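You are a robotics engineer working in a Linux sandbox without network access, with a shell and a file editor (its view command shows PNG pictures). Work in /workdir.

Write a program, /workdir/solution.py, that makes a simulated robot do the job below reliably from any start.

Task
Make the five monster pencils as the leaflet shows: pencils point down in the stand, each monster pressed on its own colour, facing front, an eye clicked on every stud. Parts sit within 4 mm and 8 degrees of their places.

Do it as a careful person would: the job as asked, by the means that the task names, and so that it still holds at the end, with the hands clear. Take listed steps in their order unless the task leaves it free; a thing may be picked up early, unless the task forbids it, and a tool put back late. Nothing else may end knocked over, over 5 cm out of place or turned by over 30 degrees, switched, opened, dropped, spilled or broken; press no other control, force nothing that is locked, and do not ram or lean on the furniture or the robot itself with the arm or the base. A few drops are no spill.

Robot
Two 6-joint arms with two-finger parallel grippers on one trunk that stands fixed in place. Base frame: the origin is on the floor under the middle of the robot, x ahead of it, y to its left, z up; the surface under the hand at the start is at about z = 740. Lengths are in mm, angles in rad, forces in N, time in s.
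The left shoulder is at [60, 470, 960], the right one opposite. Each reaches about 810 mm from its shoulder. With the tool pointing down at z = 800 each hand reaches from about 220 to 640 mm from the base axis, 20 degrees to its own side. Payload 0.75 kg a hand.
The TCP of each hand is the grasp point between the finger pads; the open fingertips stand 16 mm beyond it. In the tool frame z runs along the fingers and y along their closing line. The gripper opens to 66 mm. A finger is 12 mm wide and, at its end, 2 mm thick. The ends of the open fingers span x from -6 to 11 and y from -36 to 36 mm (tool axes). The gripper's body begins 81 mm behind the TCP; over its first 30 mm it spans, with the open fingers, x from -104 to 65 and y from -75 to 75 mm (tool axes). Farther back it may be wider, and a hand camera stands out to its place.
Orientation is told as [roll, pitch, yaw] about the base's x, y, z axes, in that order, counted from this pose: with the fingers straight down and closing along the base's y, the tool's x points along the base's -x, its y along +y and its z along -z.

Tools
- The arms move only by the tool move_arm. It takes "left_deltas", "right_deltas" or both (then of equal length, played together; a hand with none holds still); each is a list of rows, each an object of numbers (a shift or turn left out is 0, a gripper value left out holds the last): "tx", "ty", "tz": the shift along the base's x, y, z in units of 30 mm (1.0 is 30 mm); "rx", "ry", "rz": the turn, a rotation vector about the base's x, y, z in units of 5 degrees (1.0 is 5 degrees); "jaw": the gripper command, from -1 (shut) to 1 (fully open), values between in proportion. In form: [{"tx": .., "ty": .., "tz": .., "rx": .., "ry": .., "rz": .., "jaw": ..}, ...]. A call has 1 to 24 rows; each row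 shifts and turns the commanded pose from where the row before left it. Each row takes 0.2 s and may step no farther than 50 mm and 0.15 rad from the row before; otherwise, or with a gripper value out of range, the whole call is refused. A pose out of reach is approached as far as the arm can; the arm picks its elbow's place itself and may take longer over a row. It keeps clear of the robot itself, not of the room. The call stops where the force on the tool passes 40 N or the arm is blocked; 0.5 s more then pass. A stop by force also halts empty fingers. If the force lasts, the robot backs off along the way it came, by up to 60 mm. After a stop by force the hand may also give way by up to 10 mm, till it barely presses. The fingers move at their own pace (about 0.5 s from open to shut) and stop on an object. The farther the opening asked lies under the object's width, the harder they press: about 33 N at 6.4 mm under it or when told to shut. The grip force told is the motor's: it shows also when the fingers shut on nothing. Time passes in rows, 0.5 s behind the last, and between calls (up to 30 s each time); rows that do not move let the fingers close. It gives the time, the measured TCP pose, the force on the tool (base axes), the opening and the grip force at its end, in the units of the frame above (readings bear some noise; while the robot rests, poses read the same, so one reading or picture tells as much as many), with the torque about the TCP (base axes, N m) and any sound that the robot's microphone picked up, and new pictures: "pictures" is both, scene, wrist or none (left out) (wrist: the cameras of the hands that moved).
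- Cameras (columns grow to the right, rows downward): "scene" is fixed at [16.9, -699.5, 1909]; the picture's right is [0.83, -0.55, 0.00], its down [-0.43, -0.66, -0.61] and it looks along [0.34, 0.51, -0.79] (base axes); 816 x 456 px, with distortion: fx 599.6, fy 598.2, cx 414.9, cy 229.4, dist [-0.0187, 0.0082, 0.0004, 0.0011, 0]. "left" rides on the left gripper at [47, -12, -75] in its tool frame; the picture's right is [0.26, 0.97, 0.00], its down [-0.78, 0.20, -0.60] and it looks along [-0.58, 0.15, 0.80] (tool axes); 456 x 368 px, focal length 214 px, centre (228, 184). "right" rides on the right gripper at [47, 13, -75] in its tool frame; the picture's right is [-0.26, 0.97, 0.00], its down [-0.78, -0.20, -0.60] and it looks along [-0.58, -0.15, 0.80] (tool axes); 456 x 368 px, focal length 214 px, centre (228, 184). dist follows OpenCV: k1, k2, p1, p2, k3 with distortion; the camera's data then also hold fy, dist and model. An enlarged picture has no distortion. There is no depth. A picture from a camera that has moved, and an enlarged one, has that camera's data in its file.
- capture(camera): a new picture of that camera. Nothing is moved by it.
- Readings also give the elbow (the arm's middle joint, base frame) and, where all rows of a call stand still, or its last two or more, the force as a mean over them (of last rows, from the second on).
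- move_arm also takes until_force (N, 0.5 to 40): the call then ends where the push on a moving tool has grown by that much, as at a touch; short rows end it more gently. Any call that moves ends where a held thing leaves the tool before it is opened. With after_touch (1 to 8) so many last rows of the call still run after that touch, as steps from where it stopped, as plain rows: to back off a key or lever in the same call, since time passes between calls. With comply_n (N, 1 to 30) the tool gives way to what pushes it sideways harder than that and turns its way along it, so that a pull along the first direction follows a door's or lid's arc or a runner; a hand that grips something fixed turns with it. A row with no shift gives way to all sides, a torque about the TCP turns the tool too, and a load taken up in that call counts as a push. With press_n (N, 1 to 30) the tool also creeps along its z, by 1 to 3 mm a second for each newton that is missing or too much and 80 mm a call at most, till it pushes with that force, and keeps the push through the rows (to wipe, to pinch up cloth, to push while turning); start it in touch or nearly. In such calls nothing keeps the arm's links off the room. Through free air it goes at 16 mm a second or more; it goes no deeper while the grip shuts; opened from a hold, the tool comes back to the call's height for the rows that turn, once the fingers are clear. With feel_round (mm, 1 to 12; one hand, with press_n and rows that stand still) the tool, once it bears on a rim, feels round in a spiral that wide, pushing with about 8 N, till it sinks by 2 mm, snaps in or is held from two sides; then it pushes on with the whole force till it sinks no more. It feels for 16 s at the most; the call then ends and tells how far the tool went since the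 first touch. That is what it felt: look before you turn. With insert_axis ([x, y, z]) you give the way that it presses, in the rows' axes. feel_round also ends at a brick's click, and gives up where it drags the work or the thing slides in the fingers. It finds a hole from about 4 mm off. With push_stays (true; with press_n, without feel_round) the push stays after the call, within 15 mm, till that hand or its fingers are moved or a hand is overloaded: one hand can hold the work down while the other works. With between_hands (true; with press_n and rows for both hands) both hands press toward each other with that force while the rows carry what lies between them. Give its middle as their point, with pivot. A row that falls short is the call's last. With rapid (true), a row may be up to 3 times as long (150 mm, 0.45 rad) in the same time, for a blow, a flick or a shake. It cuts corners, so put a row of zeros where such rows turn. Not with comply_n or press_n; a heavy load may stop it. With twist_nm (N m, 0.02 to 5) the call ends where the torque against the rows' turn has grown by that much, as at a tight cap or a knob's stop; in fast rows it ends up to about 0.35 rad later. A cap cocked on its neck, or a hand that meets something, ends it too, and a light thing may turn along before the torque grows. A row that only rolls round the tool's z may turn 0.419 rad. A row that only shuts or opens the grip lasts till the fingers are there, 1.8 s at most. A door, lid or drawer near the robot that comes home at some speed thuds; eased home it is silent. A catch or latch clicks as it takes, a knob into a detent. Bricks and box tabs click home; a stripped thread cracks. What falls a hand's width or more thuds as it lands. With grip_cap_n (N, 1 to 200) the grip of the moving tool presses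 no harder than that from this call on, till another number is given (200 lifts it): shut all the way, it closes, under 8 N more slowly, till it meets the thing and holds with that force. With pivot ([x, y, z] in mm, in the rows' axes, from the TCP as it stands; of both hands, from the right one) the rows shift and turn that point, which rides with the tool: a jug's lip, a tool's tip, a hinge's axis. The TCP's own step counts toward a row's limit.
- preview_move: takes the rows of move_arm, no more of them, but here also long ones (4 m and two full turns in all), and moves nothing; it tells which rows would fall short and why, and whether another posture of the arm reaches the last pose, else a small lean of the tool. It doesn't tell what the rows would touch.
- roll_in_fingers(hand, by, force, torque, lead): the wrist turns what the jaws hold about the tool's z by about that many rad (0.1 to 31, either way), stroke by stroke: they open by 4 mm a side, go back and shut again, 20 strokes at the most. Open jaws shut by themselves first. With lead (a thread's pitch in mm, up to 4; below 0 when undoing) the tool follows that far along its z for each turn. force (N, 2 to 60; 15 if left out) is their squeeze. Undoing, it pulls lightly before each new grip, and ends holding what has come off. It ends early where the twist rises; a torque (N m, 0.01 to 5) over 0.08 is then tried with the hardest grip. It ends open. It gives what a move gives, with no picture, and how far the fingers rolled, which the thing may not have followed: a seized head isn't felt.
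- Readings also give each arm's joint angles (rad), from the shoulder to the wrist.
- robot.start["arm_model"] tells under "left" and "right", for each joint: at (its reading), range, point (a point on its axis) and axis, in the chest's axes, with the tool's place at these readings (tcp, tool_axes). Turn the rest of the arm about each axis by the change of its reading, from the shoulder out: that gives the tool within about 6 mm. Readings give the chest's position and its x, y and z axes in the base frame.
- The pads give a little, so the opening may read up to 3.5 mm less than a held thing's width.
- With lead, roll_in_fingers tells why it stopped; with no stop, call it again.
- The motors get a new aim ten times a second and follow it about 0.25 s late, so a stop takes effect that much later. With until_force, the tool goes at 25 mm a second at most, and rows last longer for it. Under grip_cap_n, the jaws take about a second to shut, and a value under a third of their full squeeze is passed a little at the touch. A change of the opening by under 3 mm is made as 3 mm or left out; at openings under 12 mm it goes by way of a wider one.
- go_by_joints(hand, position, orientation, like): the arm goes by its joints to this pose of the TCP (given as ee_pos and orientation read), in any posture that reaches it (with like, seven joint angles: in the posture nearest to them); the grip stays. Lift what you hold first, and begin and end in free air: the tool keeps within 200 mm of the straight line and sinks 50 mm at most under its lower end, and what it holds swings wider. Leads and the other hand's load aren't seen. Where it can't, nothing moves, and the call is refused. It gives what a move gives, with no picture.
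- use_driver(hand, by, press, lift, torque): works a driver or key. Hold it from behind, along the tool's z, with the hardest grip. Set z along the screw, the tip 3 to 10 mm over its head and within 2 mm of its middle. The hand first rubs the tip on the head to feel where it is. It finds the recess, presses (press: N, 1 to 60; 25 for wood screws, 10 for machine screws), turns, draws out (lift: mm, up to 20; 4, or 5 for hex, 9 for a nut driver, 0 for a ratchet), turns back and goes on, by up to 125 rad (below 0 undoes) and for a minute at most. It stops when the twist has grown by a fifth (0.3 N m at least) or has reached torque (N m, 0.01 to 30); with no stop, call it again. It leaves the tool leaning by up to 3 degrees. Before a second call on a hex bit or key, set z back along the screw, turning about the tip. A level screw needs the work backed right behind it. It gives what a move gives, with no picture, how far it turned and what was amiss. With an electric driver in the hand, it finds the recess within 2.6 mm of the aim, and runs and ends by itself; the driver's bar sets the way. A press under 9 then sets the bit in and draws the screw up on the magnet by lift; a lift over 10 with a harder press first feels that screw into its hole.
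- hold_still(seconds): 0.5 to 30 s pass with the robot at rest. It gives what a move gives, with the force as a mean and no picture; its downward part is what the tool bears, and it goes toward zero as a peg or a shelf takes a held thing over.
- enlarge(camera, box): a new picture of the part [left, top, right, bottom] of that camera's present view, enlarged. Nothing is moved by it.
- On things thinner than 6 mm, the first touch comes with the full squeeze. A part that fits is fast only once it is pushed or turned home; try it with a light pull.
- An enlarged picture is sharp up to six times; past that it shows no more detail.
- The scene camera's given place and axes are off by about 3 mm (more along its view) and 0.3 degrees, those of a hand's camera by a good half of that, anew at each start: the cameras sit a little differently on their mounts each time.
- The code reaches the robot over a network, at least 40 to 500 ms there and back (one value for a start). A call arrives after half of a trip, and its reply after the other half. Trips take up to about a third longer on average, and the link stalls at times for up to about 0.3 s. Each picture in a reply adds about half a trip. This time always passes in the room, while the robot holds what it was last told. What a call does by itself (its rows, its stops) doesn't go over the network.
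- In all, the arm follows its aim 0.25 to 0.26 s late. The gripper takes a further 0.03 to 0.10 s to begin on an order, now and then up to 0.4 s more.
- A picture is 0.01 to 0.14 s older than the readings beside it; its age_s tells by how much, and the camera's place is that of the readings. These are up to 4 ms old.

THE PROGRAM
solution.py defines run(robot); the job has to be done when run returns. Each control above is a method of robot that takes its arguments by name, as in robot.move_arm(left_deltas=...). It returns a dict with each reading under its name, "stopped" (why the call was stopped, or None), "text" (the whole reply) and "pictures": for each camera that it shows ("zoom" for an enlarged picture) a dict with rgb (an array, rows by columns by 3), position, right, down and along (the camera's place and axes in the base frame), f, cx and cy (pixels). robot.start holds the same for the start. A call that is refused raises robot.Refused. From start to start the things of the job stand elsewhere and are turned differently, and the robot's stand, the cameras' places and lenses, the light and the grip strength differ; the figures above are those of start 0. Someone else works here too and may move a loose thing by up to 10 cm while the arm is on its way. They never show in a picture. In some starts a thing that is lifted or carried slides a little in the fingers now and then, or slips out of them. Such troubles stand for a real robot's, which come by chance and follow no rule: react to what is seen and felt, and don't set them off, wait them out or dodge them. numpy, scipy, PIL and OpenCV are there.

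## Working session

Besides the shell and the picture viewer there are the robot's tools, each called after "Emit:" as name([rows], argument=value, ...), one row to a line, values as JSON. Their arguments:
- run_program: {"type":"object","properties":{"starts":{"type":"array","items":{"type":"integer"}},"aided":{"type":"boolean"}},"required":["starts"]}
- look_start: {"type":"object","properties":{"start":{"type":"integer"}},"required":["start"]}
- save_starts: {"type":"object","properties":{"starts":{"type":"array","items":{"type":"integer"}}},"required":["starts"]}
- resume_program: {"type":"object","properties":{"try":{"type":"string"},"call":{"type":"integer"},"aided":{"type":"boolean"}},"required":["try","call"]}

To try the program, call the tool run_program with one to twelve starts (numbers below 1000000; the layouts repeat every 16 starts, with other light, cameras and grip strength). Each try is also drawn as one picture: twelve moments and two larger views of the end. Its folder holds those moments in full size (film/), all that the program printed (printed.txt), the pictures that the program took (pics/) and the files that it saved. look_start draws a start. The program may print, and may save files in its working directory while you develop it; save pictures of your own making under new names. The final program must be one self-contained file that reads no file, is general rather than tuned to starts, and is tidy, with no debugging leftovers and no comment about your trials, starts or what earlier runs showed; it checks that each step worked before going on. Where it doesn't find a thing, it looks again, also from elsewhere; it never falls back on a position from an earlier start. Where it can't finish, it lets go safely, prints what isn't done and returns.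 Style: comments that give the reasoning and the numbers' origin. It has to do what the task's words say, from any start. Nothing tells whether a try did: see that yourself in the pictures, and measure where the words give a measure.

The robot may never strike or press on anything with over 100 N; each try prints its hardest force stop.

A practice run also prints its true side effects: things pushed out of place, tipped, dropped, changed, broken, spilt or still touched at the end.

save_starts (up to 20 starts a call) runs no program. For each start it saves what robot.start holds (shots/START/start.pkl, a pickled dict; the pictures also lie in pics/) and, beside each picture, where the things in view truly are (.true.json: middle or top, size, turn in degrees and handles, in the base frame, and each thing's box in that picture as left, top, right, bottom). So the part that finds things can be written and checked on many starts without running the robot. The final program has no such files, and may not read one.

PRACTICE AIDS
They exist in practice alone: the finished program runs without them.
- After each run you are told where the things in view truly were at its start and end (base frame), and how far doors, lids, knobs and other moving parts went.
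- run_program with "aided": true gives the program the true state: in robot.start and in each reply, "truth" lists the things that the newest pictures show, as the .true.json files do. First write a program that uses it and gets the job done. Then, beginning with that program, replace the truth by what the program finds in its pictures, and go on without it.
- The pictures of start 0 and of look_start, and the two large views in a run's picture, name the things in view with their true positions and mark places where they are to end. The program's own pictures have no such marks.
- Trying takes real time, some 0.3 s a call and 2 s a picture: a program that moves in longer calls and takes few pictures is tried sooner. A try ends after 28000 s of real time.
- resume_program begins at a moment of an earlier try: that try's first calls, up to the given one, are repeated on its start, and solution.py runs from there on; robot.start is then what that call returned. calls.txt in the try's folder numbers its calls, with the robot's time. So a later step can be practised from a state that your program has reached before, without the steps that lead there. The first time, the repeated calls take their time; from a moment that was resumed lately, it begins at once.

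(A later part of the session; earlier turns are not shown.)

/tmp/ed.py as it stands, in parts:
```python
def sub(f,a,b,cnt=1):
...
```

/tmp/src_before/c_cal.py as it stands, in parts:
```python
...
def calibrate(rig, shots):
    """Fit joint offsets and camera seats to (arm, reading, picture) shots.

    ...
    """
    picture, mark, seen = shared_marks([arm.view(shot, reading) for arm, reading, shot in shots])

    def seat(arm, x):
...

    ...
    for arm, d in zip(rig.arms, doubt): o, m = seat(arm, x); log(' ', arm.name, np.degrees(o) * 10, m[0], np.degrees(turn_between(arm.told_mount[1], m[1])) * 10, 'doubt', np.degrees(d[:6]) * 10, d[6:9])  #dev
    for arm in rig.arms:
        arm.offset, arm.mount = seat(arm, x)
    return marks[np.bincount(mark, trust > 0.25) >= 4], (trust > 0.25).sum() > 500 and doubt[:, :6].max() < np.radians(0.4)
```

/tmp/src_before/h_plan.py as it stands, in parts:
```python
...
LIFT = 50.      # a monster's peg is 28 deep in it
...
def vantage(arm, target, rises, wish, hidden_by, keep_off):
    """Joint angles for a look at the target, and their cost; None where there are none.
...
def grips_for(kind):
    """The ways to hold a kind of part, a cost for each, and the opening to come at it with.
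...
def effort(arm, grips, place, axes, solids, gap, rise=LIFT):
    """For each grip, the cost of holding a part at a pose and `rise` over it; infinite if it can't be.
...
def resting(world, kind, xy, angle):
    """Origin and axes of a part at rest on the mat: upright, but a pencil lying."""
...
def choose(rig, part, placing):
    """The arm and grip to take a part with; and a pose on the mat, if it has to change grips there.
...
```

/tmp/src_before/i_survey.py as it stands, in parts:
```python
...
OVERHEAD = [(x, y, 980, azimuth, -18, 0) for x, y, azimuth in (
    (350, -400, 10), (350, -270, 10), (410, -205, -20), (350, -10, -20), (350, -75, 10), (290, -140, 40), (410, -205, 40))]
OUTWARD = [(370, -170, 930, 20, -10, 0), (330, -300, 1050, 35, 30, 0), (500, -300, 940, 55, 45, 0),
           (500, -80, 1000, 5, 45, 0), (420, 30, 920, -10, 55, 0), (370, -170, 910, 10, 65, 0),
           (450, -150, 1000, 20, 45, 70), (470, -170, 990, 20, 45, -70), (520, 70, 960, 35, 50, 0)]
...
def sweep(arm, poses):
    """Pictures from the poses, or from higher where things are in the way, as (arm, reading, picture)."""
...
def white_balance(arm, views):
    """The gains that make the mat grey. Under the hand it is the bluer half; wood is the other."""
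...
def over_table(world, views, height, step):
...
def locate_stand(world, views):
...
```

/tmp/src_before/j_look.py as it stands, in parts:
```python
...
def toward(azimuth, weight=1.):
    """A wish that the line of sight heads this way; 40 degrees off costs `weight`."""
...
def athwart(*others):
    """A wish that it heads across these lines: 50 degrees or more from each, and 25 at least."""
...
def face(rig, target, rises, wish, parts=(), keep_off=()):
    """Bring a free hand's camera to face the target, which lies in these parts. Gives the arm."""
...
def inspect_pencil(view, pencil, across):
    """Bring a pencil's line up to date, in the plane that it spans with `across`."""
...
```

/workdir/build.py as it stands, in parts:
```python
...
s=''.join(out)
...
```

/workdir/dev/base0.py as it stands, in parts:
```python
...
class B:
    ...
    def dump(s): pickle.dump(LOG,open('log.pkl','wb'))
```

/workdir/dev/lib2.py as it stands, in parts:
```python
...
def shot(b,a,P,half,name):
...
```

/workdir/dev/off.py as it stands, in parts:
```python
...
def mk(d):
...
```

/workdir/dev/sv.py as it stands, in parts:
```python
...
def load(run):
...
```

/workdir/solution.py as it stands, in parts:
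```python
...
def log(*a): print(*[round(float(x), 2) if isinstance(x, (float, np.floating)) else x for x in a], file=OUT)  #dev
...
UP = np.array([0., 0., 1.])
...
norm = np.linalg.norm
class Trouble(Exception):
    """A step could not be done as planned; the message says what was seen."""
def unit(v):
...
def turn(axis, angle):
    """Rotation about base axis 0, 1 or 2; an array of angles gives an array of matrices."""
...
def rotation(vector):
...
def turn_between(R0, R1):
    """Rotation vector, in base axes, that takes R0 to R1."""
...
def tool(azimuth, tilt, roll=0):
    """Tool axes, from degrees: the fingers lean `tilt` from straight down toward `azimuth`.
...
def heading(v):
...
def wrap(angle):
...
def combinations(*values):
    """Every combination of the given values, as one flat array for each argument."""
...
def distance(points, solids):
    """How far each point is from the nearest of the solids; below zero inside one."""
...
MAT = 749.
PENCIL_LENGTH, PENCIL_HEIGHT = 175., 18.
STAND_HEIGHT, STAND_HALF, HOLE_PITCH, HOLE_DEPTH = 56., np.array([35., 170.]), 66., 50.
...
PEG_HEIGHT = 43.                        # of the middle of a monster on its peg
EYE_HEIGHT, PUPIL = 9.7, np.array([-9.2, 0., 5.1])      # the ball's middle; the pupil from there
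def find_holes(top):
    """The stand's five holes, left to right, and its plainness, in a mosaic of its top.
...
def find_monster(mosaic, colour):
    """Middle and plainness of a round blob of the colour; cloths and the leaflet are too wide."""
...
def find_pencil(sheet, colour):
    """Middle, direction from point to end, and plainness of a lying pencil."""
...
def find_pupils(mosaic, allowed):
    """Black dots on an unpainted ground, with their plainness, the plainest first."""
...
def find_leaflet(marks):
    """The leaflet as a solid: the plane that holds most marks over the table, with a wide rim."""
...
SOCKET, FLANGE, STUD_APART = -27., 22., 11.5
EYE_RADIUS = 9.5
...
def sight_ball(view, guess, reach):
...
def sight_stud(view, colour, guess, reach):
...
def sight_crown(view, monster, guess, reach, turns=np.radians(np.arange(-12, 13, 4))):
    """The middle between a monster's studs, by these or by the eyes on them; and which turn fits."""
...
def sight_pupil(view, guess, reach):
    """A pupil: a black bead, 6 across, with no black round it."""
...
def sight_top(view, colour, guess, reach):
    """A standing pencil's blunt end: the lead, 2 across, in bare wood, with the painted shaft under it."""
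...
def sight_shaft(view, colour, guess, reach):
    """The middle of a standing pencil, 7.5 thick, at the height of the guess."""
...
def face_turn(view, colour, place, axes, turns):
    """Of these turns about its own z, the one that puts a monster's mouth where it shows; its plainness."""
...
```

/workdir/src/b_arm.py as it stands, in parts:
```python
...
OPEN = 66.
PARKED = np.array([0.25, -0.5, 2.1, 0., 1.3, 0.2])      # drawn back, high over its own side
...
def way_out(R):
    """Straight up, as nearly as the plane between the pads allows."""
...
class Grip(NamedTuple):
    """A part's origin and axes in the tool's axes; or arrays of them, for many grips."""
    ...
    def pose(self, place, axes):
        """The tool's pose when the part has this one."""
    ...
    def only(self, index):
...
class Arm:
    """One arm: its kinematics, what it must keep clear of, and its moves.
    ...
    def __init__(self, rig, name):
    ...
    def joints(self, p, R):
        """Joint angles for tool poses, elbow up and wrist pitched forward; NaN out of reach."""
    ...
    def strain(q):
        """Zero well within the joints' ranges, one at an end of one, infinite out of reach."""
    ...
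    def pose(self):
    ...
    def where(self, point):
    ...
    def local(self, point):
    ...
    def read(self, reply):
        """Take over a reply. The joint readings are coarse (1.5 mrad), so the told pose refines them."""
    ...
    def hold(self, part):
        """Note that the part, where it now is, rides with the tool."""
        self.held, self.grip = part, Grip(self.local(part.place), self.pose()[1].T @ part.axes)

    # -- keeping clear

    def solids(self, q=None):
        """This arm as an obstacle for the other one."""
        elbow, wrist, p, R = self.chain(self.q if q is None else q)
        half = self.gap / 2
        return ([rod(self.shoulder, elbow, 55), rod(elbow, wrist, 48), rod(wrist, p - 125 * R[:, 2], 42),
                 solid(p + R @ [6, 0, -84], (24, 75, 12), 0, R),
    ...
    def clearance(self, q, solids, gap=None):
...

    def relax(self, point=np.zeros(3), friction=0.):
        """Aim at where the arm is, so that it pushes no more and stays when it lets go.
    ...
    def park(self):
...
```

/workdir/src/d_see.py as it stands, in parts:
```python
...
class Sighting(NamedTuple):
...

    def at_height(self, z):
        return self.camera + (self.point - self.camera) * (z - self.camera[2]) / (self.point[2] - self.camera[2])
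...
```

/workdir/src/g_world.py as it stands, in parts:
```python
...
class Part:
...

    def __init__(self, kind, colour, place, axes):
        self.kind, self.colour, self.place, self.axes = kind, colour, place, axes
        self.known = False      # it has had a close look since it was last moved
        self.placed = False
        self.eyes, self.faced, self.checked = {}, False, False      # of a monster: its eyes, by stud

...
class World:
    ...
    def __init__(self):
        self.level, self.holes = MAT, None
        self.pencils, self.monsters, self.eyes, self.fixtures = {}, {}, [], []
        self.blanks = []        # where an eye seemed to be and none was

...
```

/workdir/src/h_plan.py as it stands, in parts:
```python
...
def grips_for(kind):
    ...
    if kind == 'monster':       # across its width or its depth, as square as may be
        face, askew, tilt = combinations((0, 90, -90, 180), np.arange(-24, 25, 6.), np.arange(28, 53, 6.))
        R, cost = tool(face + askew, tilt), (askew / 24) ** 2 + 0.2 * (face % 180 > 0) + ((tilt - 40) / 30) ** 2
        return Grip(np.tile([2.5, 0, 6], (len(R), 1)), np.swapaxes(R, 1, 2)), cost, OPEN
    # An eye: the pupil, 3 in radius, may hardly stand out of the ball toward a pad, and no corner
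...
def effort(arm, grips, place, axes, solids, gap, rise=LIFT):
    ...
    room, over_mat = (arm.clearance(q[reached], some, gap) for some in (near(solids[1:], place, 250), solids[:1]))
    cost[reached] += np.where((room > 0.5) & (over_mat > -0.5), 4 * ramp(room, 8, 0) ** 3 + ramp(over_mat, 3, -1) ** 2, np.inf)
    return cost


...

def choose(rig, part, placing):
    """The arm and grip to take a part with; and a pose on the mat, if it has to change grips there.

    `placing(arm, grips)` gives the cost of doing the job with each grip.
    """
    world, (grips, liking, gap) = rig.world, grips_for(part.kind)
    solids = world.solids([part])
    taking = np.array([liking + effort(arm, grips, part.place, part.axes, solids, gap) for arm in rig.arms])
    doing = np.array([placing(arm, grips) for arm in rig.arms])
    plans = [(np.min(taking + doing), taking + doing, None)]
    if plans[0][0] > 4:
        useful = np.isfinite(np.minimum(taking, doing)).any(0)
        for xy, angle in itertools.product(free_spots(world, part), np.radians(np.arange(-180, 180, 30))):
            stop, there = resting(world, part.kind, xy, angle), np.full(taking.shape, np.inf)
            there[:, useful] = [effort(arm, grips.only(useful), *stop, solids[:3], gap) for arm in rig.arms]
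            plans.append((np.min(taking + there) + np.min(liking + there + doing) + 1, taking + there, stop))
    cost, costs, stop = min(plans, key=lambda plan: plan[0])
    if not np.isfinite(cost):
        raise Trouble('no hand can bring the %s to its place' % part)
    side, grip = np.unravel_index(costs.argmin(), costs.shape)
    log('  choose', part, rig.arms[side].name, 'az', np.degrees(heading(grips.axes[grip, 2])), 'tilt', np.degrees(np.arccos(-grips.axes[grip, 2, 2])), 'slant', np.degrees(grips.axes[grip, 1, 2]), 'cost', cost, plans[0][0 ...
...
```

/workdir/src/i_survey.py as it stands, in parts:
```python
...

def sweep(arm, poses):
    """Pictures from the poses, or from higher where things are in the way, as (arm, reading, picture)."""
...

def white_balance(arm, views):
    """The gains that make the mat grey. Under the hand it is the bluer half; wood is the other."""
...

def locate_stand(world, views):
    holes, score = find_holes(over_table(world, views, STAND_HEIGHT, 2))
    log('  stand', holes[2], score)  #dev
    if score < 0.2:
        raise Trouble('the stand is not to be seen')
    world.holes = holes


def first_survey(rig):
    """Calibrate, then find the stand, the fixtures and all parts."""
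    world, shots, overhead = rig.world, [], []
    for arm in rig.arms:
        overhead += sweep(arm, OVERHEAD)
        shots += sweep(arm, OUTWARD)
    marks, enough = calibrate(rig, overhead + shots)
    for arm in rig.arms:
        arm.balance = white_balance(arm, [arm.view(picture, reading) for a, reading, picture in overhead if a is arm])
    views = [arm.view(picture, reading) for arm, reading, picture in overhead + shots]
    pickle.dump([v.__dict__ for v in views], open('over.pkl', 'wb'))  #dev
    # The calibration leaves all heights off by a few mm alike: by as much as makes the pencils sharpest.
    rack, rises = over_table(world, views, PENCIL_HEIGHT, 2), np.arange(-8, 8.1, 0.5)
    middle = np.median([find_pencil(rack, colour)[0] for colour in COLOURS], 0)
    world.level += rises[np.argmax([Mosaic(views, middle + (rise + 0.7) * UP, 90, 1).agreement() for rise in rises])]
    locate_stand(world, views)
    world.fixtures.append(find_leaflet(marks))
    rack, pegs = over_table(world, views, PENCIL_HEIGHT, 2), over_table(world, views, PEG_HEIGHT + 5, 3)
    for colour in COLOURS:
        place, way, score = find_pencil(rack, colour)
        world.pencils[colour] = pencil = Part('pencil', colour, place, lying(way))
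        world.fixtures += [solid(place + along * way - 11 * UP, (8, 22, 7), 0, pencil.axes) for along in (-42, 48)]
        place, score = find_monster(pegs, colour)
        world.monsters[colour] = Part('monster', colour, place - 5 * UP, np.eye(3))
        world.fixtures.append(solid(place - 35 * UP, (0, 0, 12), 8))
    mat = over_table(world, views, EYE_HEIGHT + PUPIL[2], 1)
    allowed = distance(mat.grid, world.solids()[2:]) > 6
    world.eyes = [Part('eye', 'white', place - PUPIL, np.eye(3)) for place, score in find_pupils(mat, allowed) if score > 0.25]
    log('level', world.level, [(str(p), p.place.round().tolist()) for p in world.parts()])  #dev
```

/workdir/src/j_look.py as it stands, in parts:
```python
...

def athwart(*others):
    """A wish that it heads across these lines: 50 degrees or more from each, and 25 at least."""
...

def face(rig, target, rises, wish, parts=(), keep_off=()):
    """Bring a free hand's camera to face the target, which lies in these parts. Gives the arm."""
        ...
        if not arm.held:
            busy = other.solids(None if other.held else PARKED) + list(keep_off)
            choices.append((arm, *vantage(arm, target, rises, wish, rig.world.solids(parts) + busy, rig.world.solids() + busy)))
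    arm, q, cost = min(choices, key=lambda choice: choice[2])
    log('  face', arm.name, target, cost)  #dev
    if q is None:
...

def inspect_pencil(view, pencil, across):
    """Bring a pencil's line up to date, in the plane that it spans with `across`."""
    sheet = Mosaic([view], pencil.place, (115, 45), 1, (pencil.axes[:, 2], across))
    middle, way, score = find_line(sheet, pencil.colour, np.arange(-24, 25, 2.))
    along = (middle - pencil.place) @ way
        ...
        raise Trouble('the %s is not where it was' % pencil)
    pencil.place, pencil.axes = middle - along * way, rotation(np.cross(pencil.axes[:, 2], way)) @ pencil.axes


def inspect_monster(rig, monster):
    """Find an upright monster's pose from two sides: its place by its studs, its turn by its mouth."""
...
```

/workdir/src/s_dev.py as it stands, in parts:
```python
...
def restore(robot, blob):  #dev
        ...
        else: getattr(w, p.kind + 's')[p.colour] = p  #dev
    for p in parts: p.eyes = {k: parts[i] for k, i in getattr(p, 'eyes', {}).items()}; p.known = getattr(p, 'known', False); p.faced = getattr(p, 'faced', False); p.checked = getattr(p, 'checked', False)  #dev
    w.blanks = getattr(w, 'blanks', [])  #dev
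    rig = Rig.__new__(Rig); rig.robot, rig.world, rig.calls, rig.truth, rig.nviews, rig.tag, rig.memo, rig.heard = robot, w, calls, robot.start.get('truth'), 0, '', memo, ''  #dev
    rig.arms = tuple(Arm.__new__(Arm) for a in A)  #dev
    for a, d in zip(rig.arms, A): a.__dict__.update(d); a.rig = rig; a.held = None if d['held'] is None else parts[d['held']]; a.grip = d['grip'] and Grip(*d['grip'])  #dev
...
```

View /tmp/a.png

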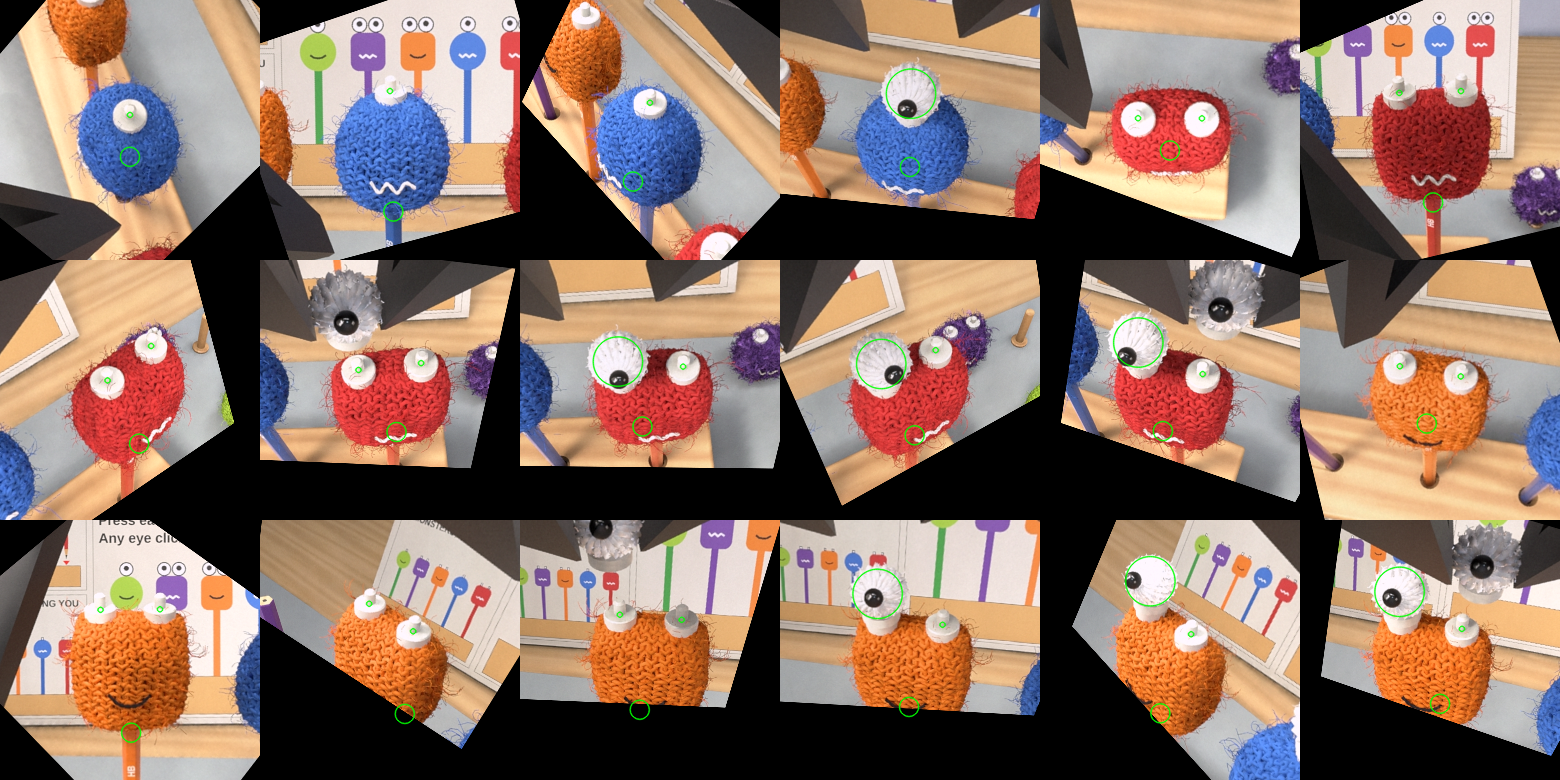

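```bash
cd /workdir; cat > /tmp/e.py <<'E'
exec(open('/workdir/dev/ed.py').read())
# ---- plan
sub('h_plan.py',"np.arange(-24, 25, 6.), np.arange(28, 53, 6.))","np.arange(-24, 25, 6.), (28, 34, 40, 46, 52, 60, 70))")
sub('h_plan.py',"+ ((tilt - 40) / 30) ** 2\n        return Grip(np.tile([2.5, 0, 6], (len(R), 1)), np.swapaxes(R, 1, 2)), cost, OPEN","+ ((tilt - 40) / 25) ** 2\n        return Grip(np.tile([2.5, 0, 6], (len(R), 1)), np.swapaxes(R, 1, 2)), cost, 60.")
sub('h_plan.py',"""    cost[reached] += np.where((room > 0.5) & (over_mat > -0.5), 4 * ramp(room, 8, 0) ** 3 + ramp(over_mat, 3, -1) ** 2, np.inf)
    return cost
""",'''    tight = 4 * ramp(room, 8, 0) ** 3 + ramp(over_mat, 3, -1) ** 2
    cost[reached] += np.where((room > 0.5) & (over_mat > -0.5), tight, np.inf)
    return cost


def efforts(rig, kind, place, axes, solids, rise=LIFT):
    """The effort for each arm and each grip of a kind of part."""
    grips, _, gap = grips_for(kind)
    return np.array([effort(arm, grips, place, axes, solids, gap, rise) for arm in rig.arms])


def taking(rig, part):
    """The cost of taking a part where it is, for each arm and grip."""
    return grips_for(part.kind)[1] + efforts(rig, part.kind, part.place, part.axes, rig.world.solids([part]))


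def cheapest(rig, part, costs):
    """The arm, the grip and that grip's number with the least cost."""
    if not np.isfinite(costs.min()):
        raise Trouble('no hand can bring the %s to its place' % part)
    side, index = np.unravel_index(costs.argmin(), costs.shape)
    grip = grips_for(part.kind)[0].only(index)
    log('  grip', part, rig.arms[side].name, 'az', np.degrees(heading(grip.axes[2])), 'tilt', np.degrees(np.arccos(-grip.axes[2, 2])), 'slant', np.degrees(grip.axes[1, 2]), 'xz', grip.axes[0, 2], 'cost', costs.min())  #dev
    return rig.arms[side], grip
''')
sub('h_plan.py',"The arm, the grip and that grip's number with","The arm and the grip with")
between('h_plan.py',"def choose(",None,'''def choose(rig, part, placing):
    """The arm and grip to take a part with; and a pose on the mat, if it has to change grips there.

    `placing` is the cost of doing the job with each arm and grip. A change costs 1, and is
    looked for only where the best single grip is a bad one.
    """
    world, (grips, liking, gap), first = rig.world, grips_for(part.kind), taking(rig, part)
    plans = [(np.min(first + placing), first + placing, None)]
    if plans[0][0] > 4:
        useful, bare = np.isfinite(np.minimum(first, placing)).any(0), world.solids()[:3]
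        for xy, angle in itertools.product(free_spots(world, part), np.radians(np.arange(-180, 180, 30))):
            stop, there = resting(world, part.kind, xy, angle), np.full(first.shape, np.inf)
            there[:, useful] = [effort(arm, grips.only(useful), *stop, bare, gap) for arm in rig.arms]
            plans.append((np.min(first + there) + np.min(liking + there + placing) + 1, first + there, stop))
    cost, costs, stop = min(plans, key=lambda plan: plan[0])
    log('  choose', cost, plans[0][0], stop and (stop[0], np.degrees(heading(stop[1][:, 0])).round()))  #dev
    return *cheapest(rig, part, costs), stop


''')
# ---- survey
between('i_survey.py',"def sweep(","def white_balance",'''def sweep(rig, poses, attempt):
    """Pictures with both hands, as (arm, reading, picture); from higher where things are in the way.

    Each further attempt looks from other places.
    """
    shift, shots = 35 * np.array([np.sin(2 * attempt), np.sin(4 * attempt), 0]), []
    for arm in rig.arms:
        rig.other(arm).park()
        for x, y, z, azimuth, tilt, roll in poses:
            places = shift + [x, y * arm.side + 50 * (1 - arm.side), z] + np.outer([0, 30, 60, 90], UP)
            q = arm.joints(places, tool(azimuth * arm.side, tilt, roll * arm.side))
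            q = q[arm.clearance(q, arm.obstacles()) > 25]
            if len(q):
                arm.travel(q[0], hold=1, jaw=None if arm.held else OPEN)
                picture = arm.picture()
                shots.append((arm, arm.reading, picture))
    return shots


def views_of(shots):
    return [arm.view(picture, reading) for arm, reading, picture in shots]


''')
between('i_survey.py',"def locate_stand(",None,'''def locate_stand(world, views):
    """Find the stand; what stands in it goes along."""
    holes, score = find_holes(over_table(world, views, STAND_HEIGHT, 2))
    log('  stand', holes[2], score)  #dev
    if score < 0.4:
        raise Trouble('the stand is not to be seen')
    for part in *world.pencils.values(), *world.monsters.values():
        if part.placed:
            part.move(part.place + holes[list(COLOURS).index(part.colour)] - world.hole(part.colour), part.axes)
    world.holes = holes


def locate_loose(world, views):
    """Find all parts that are not yet placed or held: in their rack, on their pegs or on the mat."""
    def loose(part):
        return not (part.placed or part.held)

    sheets = [over_table(world, views, height, 2) for height in (PENCIL_HEIGHT, 4)]
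    for pencil in filter(loose, world.pencils.values()):
        place, way, score = max((find_pencil(sheet, pencil.colour) for sheet in sheets), key=lambda f: f[2])
        log('  found', pencil, place, way * 10, score)  #dev
        if score < 0.06:
            raise Trouble('the %s is not to be seen' % pencil)
        pencil.move(place, lying(way))
    sheet = over_table(world, views, PEG_HEIGHT + 5, 3)
    for monster in filter(loose, world.monsters.values()):
        place, score = find_monster(sheet, monster.colour)
        log('  found', monster, place, score)  #dev
        if score < 0.3:
            raise Trouble('the %s is not to be seen' % monster)
        peg = world.pegs.setdefault(monster.colour, place - 5 * UP)
        monster.move(np.r_[place[:2], peg[2] if norm(place - peg) < 15 else world.level - SOCKET], monster.axes)
        monster.known = False
    world.eyes = [eye for eye in world.eyes if not loose(eye)]
    sheet = over_table(world, views, EYE_HEIGHT + PUPIL[2], 1)
    pupils = find_pupils(sheet, distance(sheet.grid, world.solids()[1:]) > 6)
    world.eyes += [Part('eye', 'white', place - PUPIL) for place, score in pupils if score > 0.25]
    log('  eyes', [(p[:2].round().tolist(), round(float(s), 2)) for p, s in pupils if s > 0.1])  #dev


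def first_survey(rig, attempt):
    """Calibrate, then find the stand, the fixtures and all parts."""
    world = rig.world = World()
    overhead = sweep(rig, OVERHEAD, attempt)
    shots = overhead + sweep(rig, OUTWARD, attempt)
    marks = calibrate(rig, shots)
    for arm in rig.arms:
        arm.balance = arm.balance * white_balance(arm, views_of(shot for shot in overhead if shot[0] is arm))
    views = views_of(shots)
    pickle.dump([v.__dict__ for v in views], open('over.pkl', 'wb'))  #dev
    # The calibration leaves all heights off by a few mm alike: by as much as makes the pencils sharpest.
    rack, rises = over_table(world, views, PENCIL_HEIGHT, 2), np.arange(-8, 8.1, 0.5)
    middle = np.median([find_pencil(rack, colour)[0] for colour in COLOURS], 0)
    world.level += rises[np.argmax([Mosaic(views, middle + (rise + 0.7) * UP, 90, 1).agreement() for rise in rises])]
    locate_stand(world, views)
    world.fixtures.append(find_leaflet(marks))
    locate_loose(world, views)
    for pencil in world.pencils.values():       # the rack's two rails
        world.fixtures += [solid(pencil.place + pencil.axes @ [11, 0, along], (8, 22, 7), 0, pencil.axes)
                           for along in (-42, 48)]
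    world.fixtures += [solid(peg - 20 * UP, (0, 0, 20), 4) for peg in world.pegs.values()]
    world.surveyed = True
    log('level', world.level)  #dev


def survey_again(rig, attempt):
    views = views_of(sweep(rig, OVERHEAD, attempt))
    pickle.dump([v.__dict__ for v in views], open('over%d.pkl' % rig.calls, 'wb'))  #dev
    locate_stand(rig.world, views)
    locate_loose(rig.world, views)


''')
between('c_cal.py','''    """Fit joint offsets and camera seats to (arm''',"    picture, mark, seen",'''    """Fit joint offsets and camera seats to (arm, reading, picture) shots. Gives the marks that fit well."""
''')
sub('c_cal.py',"    for arm in rig.arms:\n        arm.offset, arm.mount = seat(arm, x)","    if (trust > 0.25).sum() < 500 or doubt[:, :6].max() > np.radians(0.4):\n        raise Trouble('the pictures do not settle where the hands are')\n    for arm in rig.arms:\n        arm.offset, arm.mount = seat(arm, x)")
between('c_cal.py',"    return marks[np.bincount",None,"    return marks[np.bincount(mark, trust > 0.25) >= 4]\n\n\n")
sub('g_world.py',"def __init__(self, kind, colour, place, axes):","def __init__(self, kind, colour, place=np.zeros(3), axes=np.eye(3)):")
sub('g_world.py',"        self.placed = False\n","        self.held = self.placed = False\n")
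between('g_world.py',"        self.level, self.holes","        self.blanks",'''        self.surveyed, self.level, self.holes = False, MAT, None
        self.pencils, self.monsters = ({c: Part(kind, c) for c in COLOURS} for kind in ('pencil', 'monster'))
        self.eyes, self.fixtures, self.pegs = [], [], {}
''')
sub('b_arm.py',"""        self.held, self.grip = part, Grip(self.local(part.place), self.pose()[1].T @ part.axes)
""",'''        self.held, self.grip = part, Grip(self.local(part.place), self.pose()[1].T @ part.axes)
        part.held, part.known = True, False

    def lose(self):
        """Note that the hand is empty; gives what it held."""
        part, self.held, self.grip = self.held, None, None
        part.held = False
        return part
''')
sub('s_dev.py',"p.known = getattr","p.held = getattr(p, 'held', False); p.known = getattr")
sub('s_dev.py',"    w.blanks = getattr(w, 'blanks', [])","    w.surveyed = True")
# ---- look
between('j_look.py',"def inspect_monster",None,'''def from_above(sight):
    return 3 + 3 * sight[:, 2]


def inspect_monster(rig, monster):
    """Find a standing monster's pose from two sides: its place by its studs, its turn by its mouth.

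    On its pencil it leans by some degrees, which the shaft shows; the mouth would seem turned by that.
    """
    top, colour = monster.place + FLANGE * UP, monster.colour
    own = [monster, *monster.eyes.values(), rig.world.pencils[colour]]
    monster.move(monster.place, turn(2, heading(monster.axes[:, 0])))
    above = face(rig, top, (-70, -62, -54), from_above, own).zoom(top, 50)
    first, angle = sight_crown(above, monster, top, 20, np.radians(np.arange(-90, 90, 4)))
    top = first.at_height(top[2])
    if not monster.placed or abs(angle) < 0.6:
        monster.move(top - FLANGE * UP, turn(2, angle) @ monster.axes)
    front = face(rig, monster.place, (-36, -28, -20), toward(heading(monster.axes[:, 0])), own).zoom(monster.place - 5 * UP, 56)
    second, _ = sight_crown(front, monster, top, 9)
    top, miss = meeting([first, second])
    top, axes = second.nearest(top), np.eye(3)      # the two hands may disagree by some mm
    if monster.placed:
        shaft = sight_shaft(front, colour, top - 68 * UP, 10)
        if shaft.score < 0.2:
            raise Trouble('the %s is not on its pencil' % monster)
        axes = rotation(np.cross(UP, unit(top - shaft.point)))
    place = top - FLANGE * axes[:, 2]
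    angle, plain = face_turn(front, colour, place, axes, np.radians(np.arange(-180, 180, 2)))
    log('   monster', place, np.degrees(angle), 'pair', np.degrees(heading(monster.axes[:, 0])), 'scores', first.score, second.score, plain, 'miss', miss, 'lean', np.degrees(axes[:2, 2]), true(rig, 'monster', place))  #dev
    if min(first.score, second.score) < 0.22 or miss > 4 or plain < 0.03 or abs(place[2] - monster.place[2]) > 9:
        raise Trouble('the %s is not as it should be' % monster)
    monster.move(place, turn(2, angle))
    monster.known = True
    return above


def inspect_eye(rig, eye):
    """Find an upright eye's pose by its ball and its pupil, from above."""
    above = face(rig, eye.place, (-75, -67, -59), from_above, [eye]).zoom(eye.place, 36)
    pupil = sight_pupil(above, eye.place + eye.axes @ PUPIL, 12)
    ball = sight_ball(above, pupil.at_height(eye.place[2] + PUPIL[2]) - PUPIL[2] * UP, 13)
    place = ball.at_height(eye.place[2])
    back = place - pupil.at_height(eye.place[2] + PUPIL[2])
    log('   eye', place, np.degrees(heading(back)), 'scores', ball.score, pupil.score, norm(back[:2]), true(rig, 'eye', place))  #dev
    if ball.score < 0.18 or pupil.score < 0.25:
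        rig.world.blanks.append(eye.place)
        raise Trouble('the eye is not where it was')
    eye.move(place, turn(2, heading(back)))
    eye.known = True


def sight_twice(arm, p, R, guess, sight, reach):
    """Find a point with an arm's own camera: from beside a pose, then from about there, where it stays.

    The arms' errors, up to 7 mm between them, hardly change over so short a way. So what is
    measured like this at taking and again at placing fits together within a millimetre.
    At the tool's x of 32 to 42 the point is clear of the load and still within the picture.
    """
    x, height, sightings = (guess - p) @ R[:, 0], guess[2], []
    p = p + (x - np.clip(x, 32, 42)) * R[:, 0]
    for sideways in (60, -60, 50, -50, 40, -40), (0,):
        aside, back = combinations(sideways, (0, 8, 16, 28))
        q = arm.joints(p + np.c_[0 * aside, aside, -back] @ R.T, R)
        at, large = arm.pixel(np.nan_to_num(q), guess)
        margin = np.minimum(at, arm.lens[2] - at).min(1) / large
        cost = (arm.strain(q) - np.abs(aside) / 30 + back / 20 + 4 * ramp(margin, 24, 8)
                + 9 * ramp(arm.clearance(q, arm.obstacles()), 14, 2) ** 2)
        arm.travel(q[cost.argmin()], hold=2)
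        sightings.append(sight(arm.zoom(guess, reach + 24), guess, reach))
        guess = sightings[-1].point
    point, miss = meeting(sightings)
    log('   twice', point, 'dz', point[2] - height, 'miss', miss, 'scores', *[s.score for s in sightings])  #dev
    if miss > 1 or abs(point[2] - height) > 8 or min(s.score for s in sightings) < 0.22:
        raise Trouble('the thing at %s is not as expected' % guess.round())
    return point


def sight_hole(arm, pencil):
    """Measure a held pencil and its hole with the other hand's camera. Gives the hole.

    A picture tells exactly how far left or right of the hole the pencil is, wherever its camera
    truly stands. So a second one, from another side if that can be had, settles the rest.
    """
    rig, hole = arm.rig, arm.rig.world.hole(pencil.colour)
    across, sight = pencil.axes[:, 0], None     # the pads keep the pencil in the plane between them
    for _ in range(2):
        try:
            observer = face(rig, hole + 45 * UP, (-35, -25), athwart(across), [pencil])
        except Trouble:
            if sight is None:
                raise
            break
        view = rig.kept(observer.view(observer.picture()))  #dev
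        #final view = observer.view(observer.picture())
        inspect_pencil(view, pencil, across)
        top = Mosaic([view], hole, 22, 0.5)
        seen, score = top.best(top.blur(top.dark_spot(6), 0.7) * (norm(top.at, axis=2) < 12))
        log('   hole', seen - hole, score)  #dev
        if score < 0.2:
            raise Trouble('the hole for the %s is not where it was' % pencil)
        normal = np.cross(UP, seen - view.place)
        hole = seen if sight is None else hole + across * ((seen - hole) @ normal) / (across @ normal)
        across = sight = unit(np.cross(normal, UP))
        if arm.clearance(arm.q, observer.solids())[0] < 0: log('   OVERLAP')  #dev
    arm.hold(pencil)
    log('   pencil in grip', arm.grip.at, np.degrees(arm.grip.axes[1, 2]), hole - rig.world.hole(pencil.colour))  #dev
    return hole


''')
sub('d_see.py',"    def at_height(self, z):",'''    def nearest(self, point):
        ray = unit(self.point - self.camera)
        return self.camera + ray * (ray @ (point - self.camera))

    def at_height(self, z):''')
between('j_look.py',"def athwart(","def face(",'''def athwart(line):
    """A wish that it heads across this line: 50 degrees or more from it, and 32 at least."""
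    def wish(sight):
        apart = np.abs(np.sin(heading(sight) - heading(line)))
        return np.where(apart > 0.53, 2 * ramp(apart, 0.77, 0.53) ** 2, np.inf)
    return wish


''')
sub('j_look.py',"""def face(rig, target, rises, wish, parts=(), keep_off=()):""","""def face(rig, target, rises, wish, parts):""")
sub('j_look.py',"""            busy = other.solids(None if other.held else PARKED) + list(keep_off)
            choices.append((arm, *vantage(arm, target, rises, wish, rig.world.solids(parts) + busy, rig.world.solids() + busy)))
""","""            busy = other.solids(None if other.held else PARKED)
            hidden_by, keep_off = rig.world.solids(parts) + busy, rig.world.solids() + busy
            choices.append((arm, *vantage(arm, target, rises, wish, hidden_by, keep_off)))
""")
sub('j_look.py',"    pencil.place, pencil.axes = middle - along * way, rotation(np.cross(pencil.axes[:, 2], way)) @ pencil.axes","    pencil.move(middle - along * way, rotation(np.cross(pencil.axes[:, 2], way)) @ pencil.axes)")
sub('j_look.py',"def inspect_pencil(view, pencil, across):\n    \"\"\"Bring a pencil's line up to date, in the plane that it spans with `across`.\"\"\"\n","def inspect_pencil(view, pencil, across):\n    \"\"\"Bring a pencil's line up to date, in the plane that it spans with `across`.\"\"\"\n    across = unit(across - pencil.axes[:, 2] * (across @ pencil.axes[:, 2]))\n")
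E
python3 /tmp/e.py
cat > src/k_job.py <<'E'
# ---------------------------------------------------------------- taking and putting down

WIDTHS = {'pencil': (3, 10), 'monster': (24, 52), 'eye': (13, 23)}      # the opening on each, least and most


def check_hold(arm):
    least, most = WIDTHS[arm.held.kind]
    if not least < arm.gap < most:
        raise Trouble('the %s is not in the %s hand' % (arm.lose(), arm.name))


def grasp(arm, part, grip):
    """Come at a part from above, measure it with this hand's camera and grip it."""
    p, R = grip.pose(part.place, part.axes)
    out = way_out(R)
    arm.rig.other(arm).park()
    if arm.gap < OPEN - 4:
        arm.fingers(OPEN)
    if part.kind == 'pencil':
        arm.travel(arm.joints(p + LIFT * UP, R), hold=2)
        inspect_pencil(arm.rig.kept(arm.view(arm.picture())), part, part.axes[:, 1])  #dev
        #final inspect_pencil(arm.view(arm.picture()), part, part.axes[:, 1])
    elif part.kind == 'monster':
        top = sight_twice(arm, p + LIFT * UP, R, part.place + FLANGE * UP,
                          lambda view, guess, reach: sight_crown(view, part, guess, reach)[0], 12)
        part.move(top - FLANGE * UP, part.axes)
    else:
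        part.move(sight_twice(arm, p + 36 * out, R, part.place, sight_ball, 12), part.axes)
    p, R = grip.pose(part.place, part.axes)
    arm.slide(p + 28 * out, R, jaw=grips_for(part.kind)[2], hold=1)
    arm.settle(grip.at, part.place + 25 * out, R, (1.5, 1.5, 5, 0.04, 0.04, 0.04), 2)
    arm.slide(p + 4 * out, R, step=6, hold=1)
    arm.settle(grip.at, part.place, R, (0.6, 0.6, 1, 0.025, 0.025, 0.025), 6)
    if part.kind != 'pencil': arm.zoom(part.place, 30)  #dev
    was = arm.local(part.place)  #dev
    arm.fingers(0)
    log('   gripped', part, arm.gap, was - grip.at, arm.local(part.place) - grip.at, gap_to_truth(arm.rig, part))  #dev
    arm.hold(part)
    arm.grip.at[1] = 0      # the pads have centred it
    check_hold(arm)


def take(arm, part, grip):
    grasp(arm, part, grip)
    if part.kind != 'pencil': arm.zoom(part.place, 30)  #dev
    start, R = part.place, arm.pose()[1]
    if part.kind == 'monster':      # it jams on its peg unless it is drawn off upright
        arm.draw(arm.grip.at, UP, 26)
    arm.slide(start + LIFT * UP - R @ arm.grip.at, R, step=8, hold=1)
    check_hold(arm)
    log('   lifted', part.place - start, gap_to_truth(arm.rig, part))  #dev


def let_go(arm, friction):
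    """Ease off, open, and draw the hand up; by the readings while the fingers are beside the part."""
    at, part = arm.grip.at, arm.held
    arm.relax(at, friction)
    log('   relaxed', part.place, np.degrees(heading(part.axes[:, 0])), arm.force, arm.gap, gap_to_truth(arm.rig, part))  #dev
    arm.lose()
    arm.fingers(min(arm.gap + (9 if part.kind == 'eye' else 18), OPEN))
    log('   opened', arm.where(at) - part.place, arm.gap, gap_to_truth(arm.rig, part))  #dev
    if part.kind == 'pencil' and part.placed:
        arm.slide(arm.pose()[0] - 45 * arm.pose()[1][:, 2], step=8, hold=1)
        return
    out = way_out(arm.pose()[1])
    arm.draw(at, out, 12)
    arm.slide(arm.pose()[0] + (28 if part.kind == 'eye' else 55) * out, step=8, hold=1)


def touch_down(arm, point, target, R, free, depth, most, aside):
    """Lower a point of the tool through a target, to `depth` under it or till it bears with `most` N.

    Down to `free` over the target nothing can touch, so the lag there is friction alone; it goes
    lower only once it is within `aside` of the line, and slowly. Gives that friction.
    """
    friction, waited = -np.inf, 0
    arm.slide(target + (free + 20) * UP - R @ point, R, step=8, hold=1)
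    arm.rig.heard = ''
    for _ in range(40):
        off = arm.where(point) - target
        wait = free < off[2] < free + 3 and norm(off[:2]) > aside and waited < 4
        waited += wait
        sink = 0.1 if wait else 2.5 if -10 < off[2] < free + 9 else 5
        arm.nudge(point, target, R, (aside, aside, 1, 0.025, 0.025, 0.03), sink)
        height = arm.where(point)[2] - target[2]
        if height > free or friction == -np.inf:
            friction = max(friction, arm.lag(point))
        log('    down', arm.where(point) - target, np.degrees(turn_between(R, arm.pose()[1])), 'lag', arm.lag(point), arm.force)  #dev
        if 'snap' in arm.rig.heard or height < -depth or arm.lag(point) > friction + most:
            break
    return friction


def press(arm, point, target, R, friction, aside):
    """Press on toward a target till a snap is heard, with 26 N at most. Gives whether it was."""
    for _ in range(24):
        if 'snap' in arm.rig.heard or arm.lag(point) > friction + 26 or arm.force[2] > 32:
            break
        arm.nudge(point, target, R, (aside, aside, 1, 0.015, 0.015, 0.015), 4)
        log('    press', arm.where(point) - target, np.degrees(turn_between(R, arm.pose()[1])), 'lag', arm.lag(point), arm.force)  #dev
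    log('   CLICK' if 'snap' in arm.rig.heard else '   NO CLICK', arm.where(point) - target)  #dev
    return 'snap' in arm.rig.heard


def withdraw(arm, point, friction, far):
    """Take a part back up that has not gone in."""
    log('   BLOCKED')  #dev
    arm.relax(point, friction)
    arm.draw(point, UP, far)
    check_hold(arm)


def put_down(arm, place, axes):
    """Set the held part down on the mat and let go of it."""
    p, R = arm.grip.pose(place, axes)
    arm.rig.other(arm).park()
    arm.travel(arm.joints(p + LIFT * UP, R), hold=1)
    check_hold(arm)
    let_go(arm, touch_down(arm, arm.grip.at, place, R, 6, 8, 3, 1.5))


def fetch(rig, part, placing):
    """Get a part into a hand that can place it, by way of the mat if need be. Gives the arm."""
    for _ in range(3):
        if part.kind != 'pencil' and not part.known:
            (inspect_eye if part.kind == 'eye' else inspect_monster)(rig, part)
        arm, grip, stop = choose(rig, part, placing)
        take(arm, part, grip)
        if stop is None:
            return arm
        put_down(arm, *stop)
    raise Trouble('no hand can bring the %s to its place' % part)


def fetch_turned(rig, part, place, turned, extra, solids, rise):
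    """Fetch a part that may go to its place with any of the `turned` axes, each at an extra cost.

    Gives the arm, and the axes that suit the grip it got.
    """
    placing = np.min([efforts(rig, part.kind, place, axes, solids, rise) + e for axes, e in zip(turned, extra)], 0)
    arm = fetch(rig, part, placing)
    costs = [effort(arm, arm.grip.only(None), place, axes, solids, grips_for(part.kind)[2], rise)[0] for axes in turned]
    return arm, turned[np.argmin(costs + extra)]


# ---------------------------------------------------------------- the leaflet's steps

def stand_pencil(rig, pencil):
    world, turns = rig.world, np.radians(np.arange(-40, 21, 10))
    rise = PENCIL_LENGTH / 2 - HOLE_DEPTH       # of a standing pencil's middle over its hole
    home = world.hole(pencil.colour) + rise * UP
    arm, axes = fetch_turned(rig, pencil, home, turn(2, turns), np.abs(turns), world.solids([pencil]), 78)
    arm.travel(arm.joints(*arm.grip.pose(home + 78 * UP, axes)), hold=1)
    for _ in range(2):
        check_hold(arm)
        hole = sight_hole(arm, pencil)
        rig.other(arm).park()
        point, R = arm.grip.at - PENCIL_LENGTH / 2 * arm.grip.axes[:, 2], axes @ arm.grip.axes.T
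        friction = touch_down(arm, point, hole, R, 3, HOLE_DEPTH - 9, 7, 1)
        log('   depth', arm.where(point) - hole)  #dev
        if arm.where(point)[2] < hole[2] - 25:      # from there it slides home by itself
            break
        withdraw(arm, point, friction, hole[2] + 24 - arm.where(point)[2])
    else:
        raise Trouble('the %s does not go into its hole' % pencil)
    check_hold(arm)
    pencil.placed = True
    let_go(arm, friction)
    pencil.move(home, np.eye(3))
    top = home + PENCIL_LENGTH / 2 * UP
    seen = sight_top(face(rig, top, (-60, -50, -40), from_above, [pencil]).zoom(top, 36), pencil.colour, top, 16)
    log('   top', seen.point - top, seen.score, true(rig, 'pencil', pencil.place))  #dev
    if seen.score < 0.22:
        pencil.placed = False
        raise Trouble('the %s does not stand in its hole' % pencil)


def press_monster(rig, monster):
    """Press a monster on. Where no arm reaches so, it goes on turned and is set right afterward."""
    world, colour, turns = rig.world, monster.colour, np.radians(np.arange(-50, 51, 10))
    top = upright = world.hole(colour) + (PENCIL_LENGTH - HOLE_DEPTH) * UP
    arm, axes = fetch_turned(rig, monster, top, world.front() @ turn(2, turns), turns ** 2 + 0.8 * (turns != 0),
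                             world.solids([monster, world.pencils[colour]]), 66)
    p, R = arm.grip.pose(top + (34 - SOCKET) * UP, axes)
    socket = arm.grip.at + SOCKET * arm.grip.axes[:, 2]
    log('   yaw', np.degrees(heading(axes[:, 0])))  #dev
    for _ in range(2):
        top = sight_twice(arm, p, R, top, lambda view, guess, reach: sight_top(view, colour, guess, reach), 14)
        check_hold(arm)
        arm.zoom(monster.place, 30); log('   hover', top - upright, gap_to_truth(rig, monster), true(rig, 'pencil', world.pencils[colour].place))  #dev
        friction = touch_down(arm, socket, top, R, 3, 6, 5, 0.5)
        if arm.where(socket)[2] < top[2] - 5:
            break
        withdraw(arm, socket, friction, 12)
    else:
        raise Trouble('the %s does not go onto its pencil' % monster)
    # A leaning pencil would be wedged in its hole, so the push brings it half way upright.
    if not press(arm, socket, np.r_[(top + upright)[:2] / 2, top[2]], R, friction, 1.2):
        withdraw(arm, socket, friction, 36)
        raise Trouble('the %s does not click' % monster)
    monster.placed = True
    let_go(arm, friction)


def turn_front(rig, monster):
    """See that a monster sits on its pencil with all its eyes so far, and turn it till it faces front."""
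    world, (grips, liking, _) = rig.world, grips_for('monster')
    for attempt in range(4):
        above = inspect_monster(rig, monster)
        for stud, eye in list(monster.eyes.items()):
            ball = sight_ball(above, eye.place, 7)
            pupil = sight_pupil(above, ball.point + monster.axes @ PUPIL, 6); b = ball.at_height(eye.place[2]) - pupil.at_height(eye.place[2] + PUPIL[2]); log('   has eye', ball.score, pupil.score, np.degrees(heading(b)), norm(b[:2]), true(rig, 'eye', eye.place))  #dev
            if ball.score < 0.2:
                world.eyes.remove(monster.eyes.pop(stud))
                raise Trouble('the %s has lost an eye' % monster)
        askew = abs(wrap(heading(monster.axes[:, 0]) - heading(world.front()[:, 0])))
        if askew < np.radians(3.5 + attempt):       # the leaflet allows 8, and the look is good to 2
            monster.faced = True
            return
        solids = world.solids([monster, world.pencils[monster.colour]])
        # the shut fingers, too, have to pass the eyes
        shut = [effort(arm, grips, monster.place, monster.axes, solids, 34, 0) for arm in rig.arms]
        costs = 2 * liking + shut + sum(efforts(rig, 'monster', monster.place, a, solids) for a in (monster.axes, world.front()))
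        arm, grip = cheapest(rig, monster, costs)
        grasp(arm, monster, grip)
        place, start, swing = monster.place, arm.pose()[1], turn_between(monster.axes, world.front())
        for share in np.linspace(0, 1, int(askew / 0.12) + 2)[1:]:
            arm.nudge(arm.grip.at, place, rotation(share * swing) @ start, (0.7, 0.7, 1, 0.02, 0.02, 0.01))
            log('    turn', monster.place - place, np.degrees(turn_between(world.front(), monster.axes)), arm.force)  #dev
        arm.settle(arm.grip.at, place, rotation(swing) @ start, (1.5, 1.5, 2, 0.03, 0.03, 0.01), 3)
        let_go(arm, None)
    raise Trouble('the %s does not stay facing front' % monster)


def seating(rig, monster, stud, beside):
    """The cost of each arm and grip for an eye on a stud, with eyes on the studs `beside` it."""
    solids = rig.world.solids([monster]) + [solid(monster.stud(k) + EYE_HEIGHT * UP, radius=EYE_RADIUS) for k in beside]
    return efforts(rig, 'eye', monster.stud(stud) + EYE_HEIGHT * UP, rig.world.front(), solids, 32)


def press_eye(rig, monster):
    """Click an eye on a bare stud, with its pupil to the front.

    Two eyes are only 4 apart, too little for a finger: the stud that is easier to get at beside
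    an eye is left for last. The eye that suits it best is taken.
    """
    world, bare = rig.world, monster.bare_studs()
    loose = {eye: taking(rig, eye) + 10 * sum(norm(eye.place - blank) < 10 for blank in world.blanks)
             for eye in world.eyes if not eye.placed}
    if not loose:
        raise Trouble('no loose eye is to be seen')
    if len(bare) == 2:
        fetching = np.minimum(np.min(list(loose.values()), 0), 4 + grips_for('eye')[1])
        bare.sort(key=lambda first: np.min(fetching + seating(rig, monster, 1 - first, [first])))
    stud, placing = bare[0], seating(rig, monster, bare[0], [])
    while True:
        eye = min(loose, key=lambda eye: min(np.min(loose[eye] + placing), 4 + loose[eye].min()))
        if eye.known:
            break
        inspect_eye(rig, eye)
        loose[eye] = taking(rig, eye)
    arm = fetch(rig, eye, placing)

    def sight(view, guess, reach):
        from_crown = monster.stud(stud) - monster.place - FLANGE * UP
        crown, angle = sight_crown(view, monster, guess - from_crown, reach)
        return sight_stud(view, monster.colour, crown.point + turn(2, angle) @ from_crown, 4)

    foot = arm.grip.at - EYE_HEIGHT * arm.grip.axes[:, 2]
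    for _ in range(2):
        p, R = arm.grip.pose(monster.stud(stud) + (EYE_HEIGHT + 32) * UP, world.front())
        flange = sight_twice(arm, p, R, monster.stud(stud), sight, 16)
        monster.move(monster.place + flange - monster.stud(stud), monster.axes)
        check_hold(arm)
        arm.zoom(eye.place, 30); log('   hover', stud, gap_to_truth(rig, eye), gap_to_truth(rig, monster))  #dev
        friction = touch_down(arm, foot, flange, R, 7, 0, 5, 0.4)
        arm.zoom(flange + 10 * UP, 30); log('   at', gap_to_truth(rig, eye), gap_to_truth(rig, monster))  #dev
        # The pin is 5 high: an eye that bears higher than that has missed it.
        if arm.where(foot)[2] < flange[2] + 4.2 and press(arm, foot, flange, R, friction, 0.7) or 'snap' in rig.heard:
            break
        withdraw(arm, foot, friction, 12)
    else:
        raise Trouble('the eye does not click onto the %s' % monster)
    eye.placed, monster.eyes[stud] = True, eye
    let_go(arm, friction)
    ball = sight_ball(arm.zoom(eye.place, 40), eye.place, 12)
    log('   left', ball.point - eye.place, ball.score, gap_to_truth(rig, eye), true(rig, 'monster', monster.place), true(rig, 'eye', eye.place))  #dev
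    monster.move(monster.place + (ball.point - monster.stud(stud)) * [1, 1, 0], monster.axes)
    if ball.score < 0.2 or 'pop' in rig.heard:
        turn_front(rig, monster)


def check_monster(rig, monster):
    """Pressing the eyes on may have turned it."""
    turn_front(rig, monster)
    monster.checked = True


E
cat > src/l_run.py <<'E'
# ---------------------------------------------------------------- the whole job

def undone(world):
    """What is left to do, in the leaflet's order: the step, its part and words for it."""
    monsters = world.monsters.values()
    return ([(stand_pencil, p, 'is not in the stand') for p in world.pencils.values() if not p.placed]
            + [(turn_front, m, 'may not face front') if m.placed else (press_monster, m, 'is not on its pencil')
               for m in monsters if not m.faced]
            + [(press_eye, m, 'lacks an eye') for m in monsters for _ in m.bare_studs()]
            + [(check_monster, m, 'has not had its last check') for m in monsters if not m.checked])


def back_off(arm):
    """From wherever a step ended, get the hand up into free air, leaving what is already placed."""
    if arm.held and arm.held.placed:
        let_go(arm, None)
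    elif arm.clearance(arm.q, arm.obstacles())[0] < 12:
        if not arm.held:
            arm.fingers(min(arm.gap + 6, OPEN))
        arm.draw(np.zeros(3), UP if arm.held else way_out(arm.pose()[1]), 45)


def empty(arm):
    """Put what the hand holds on the mat, where that is easiest."""
    if arm.held:
        world, part = arm.rig.world, arm.held
        stops = [resting(world, part.kind, xy, angle)
                 for xy in free_spots(world, part) for angle in np.radians(np.arange(-180, 180, 30))]
        put_down(arm, *min(stops, key=lambda stop: effort(arm, arm.grip.only(None), *stop, world.solids([part]), arm.gap + 12)[0]))


def recover(rig, attempt):
    """After trouble: get clear, see anew where everything is, and start the step with empty hands."""
    for arm in rig.arms:
        back_off(arm)
    if rig.world.surveyed:
        survey_again(rig, attempt)
    for arm in rig.arms:
        empty(arm)


def finish(rig):
    """Leave the hands empty and drawn back, as far as that can be done."""
    for arm in rig.arms:
        for action in back_off, empty, Arm.park:
            try:
                action(arm)
            except Trouble as trouble:
                print('While finishing:', trouble)


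def work(rig):
    failures = 0        # in a row
    while failures < 5 and undone(rig.world):
        try:
            if failures:
                recover(rig, failures - 1)
            if not rig.world.surveyed:
                first_survey(rig, failures)
            step, part, _ = undone(rig.world)[0]
            rig.tag = '%s %s' % (step.__name__[6:], part.colour); checkpoint(rig, '%d' % rig.calls); log('==', step.__name__, part, 'time', rig.time)  #dev
            step(rig, part)
            failures = 0
        except Trouble as trouble:
            print('Trouble:', trouble)
            log('TROUBLE', trouble, rig.calls)  #dev
            failures += 1
            if failures > 2: break  #dev
    finish(rig)
    for _, part, words in undone(rig.world):
        log('Not done: the %s %s.' % (part, words))  #dev
        #final print('Not done: the %s %s.' % (part, words))


def run(robot):
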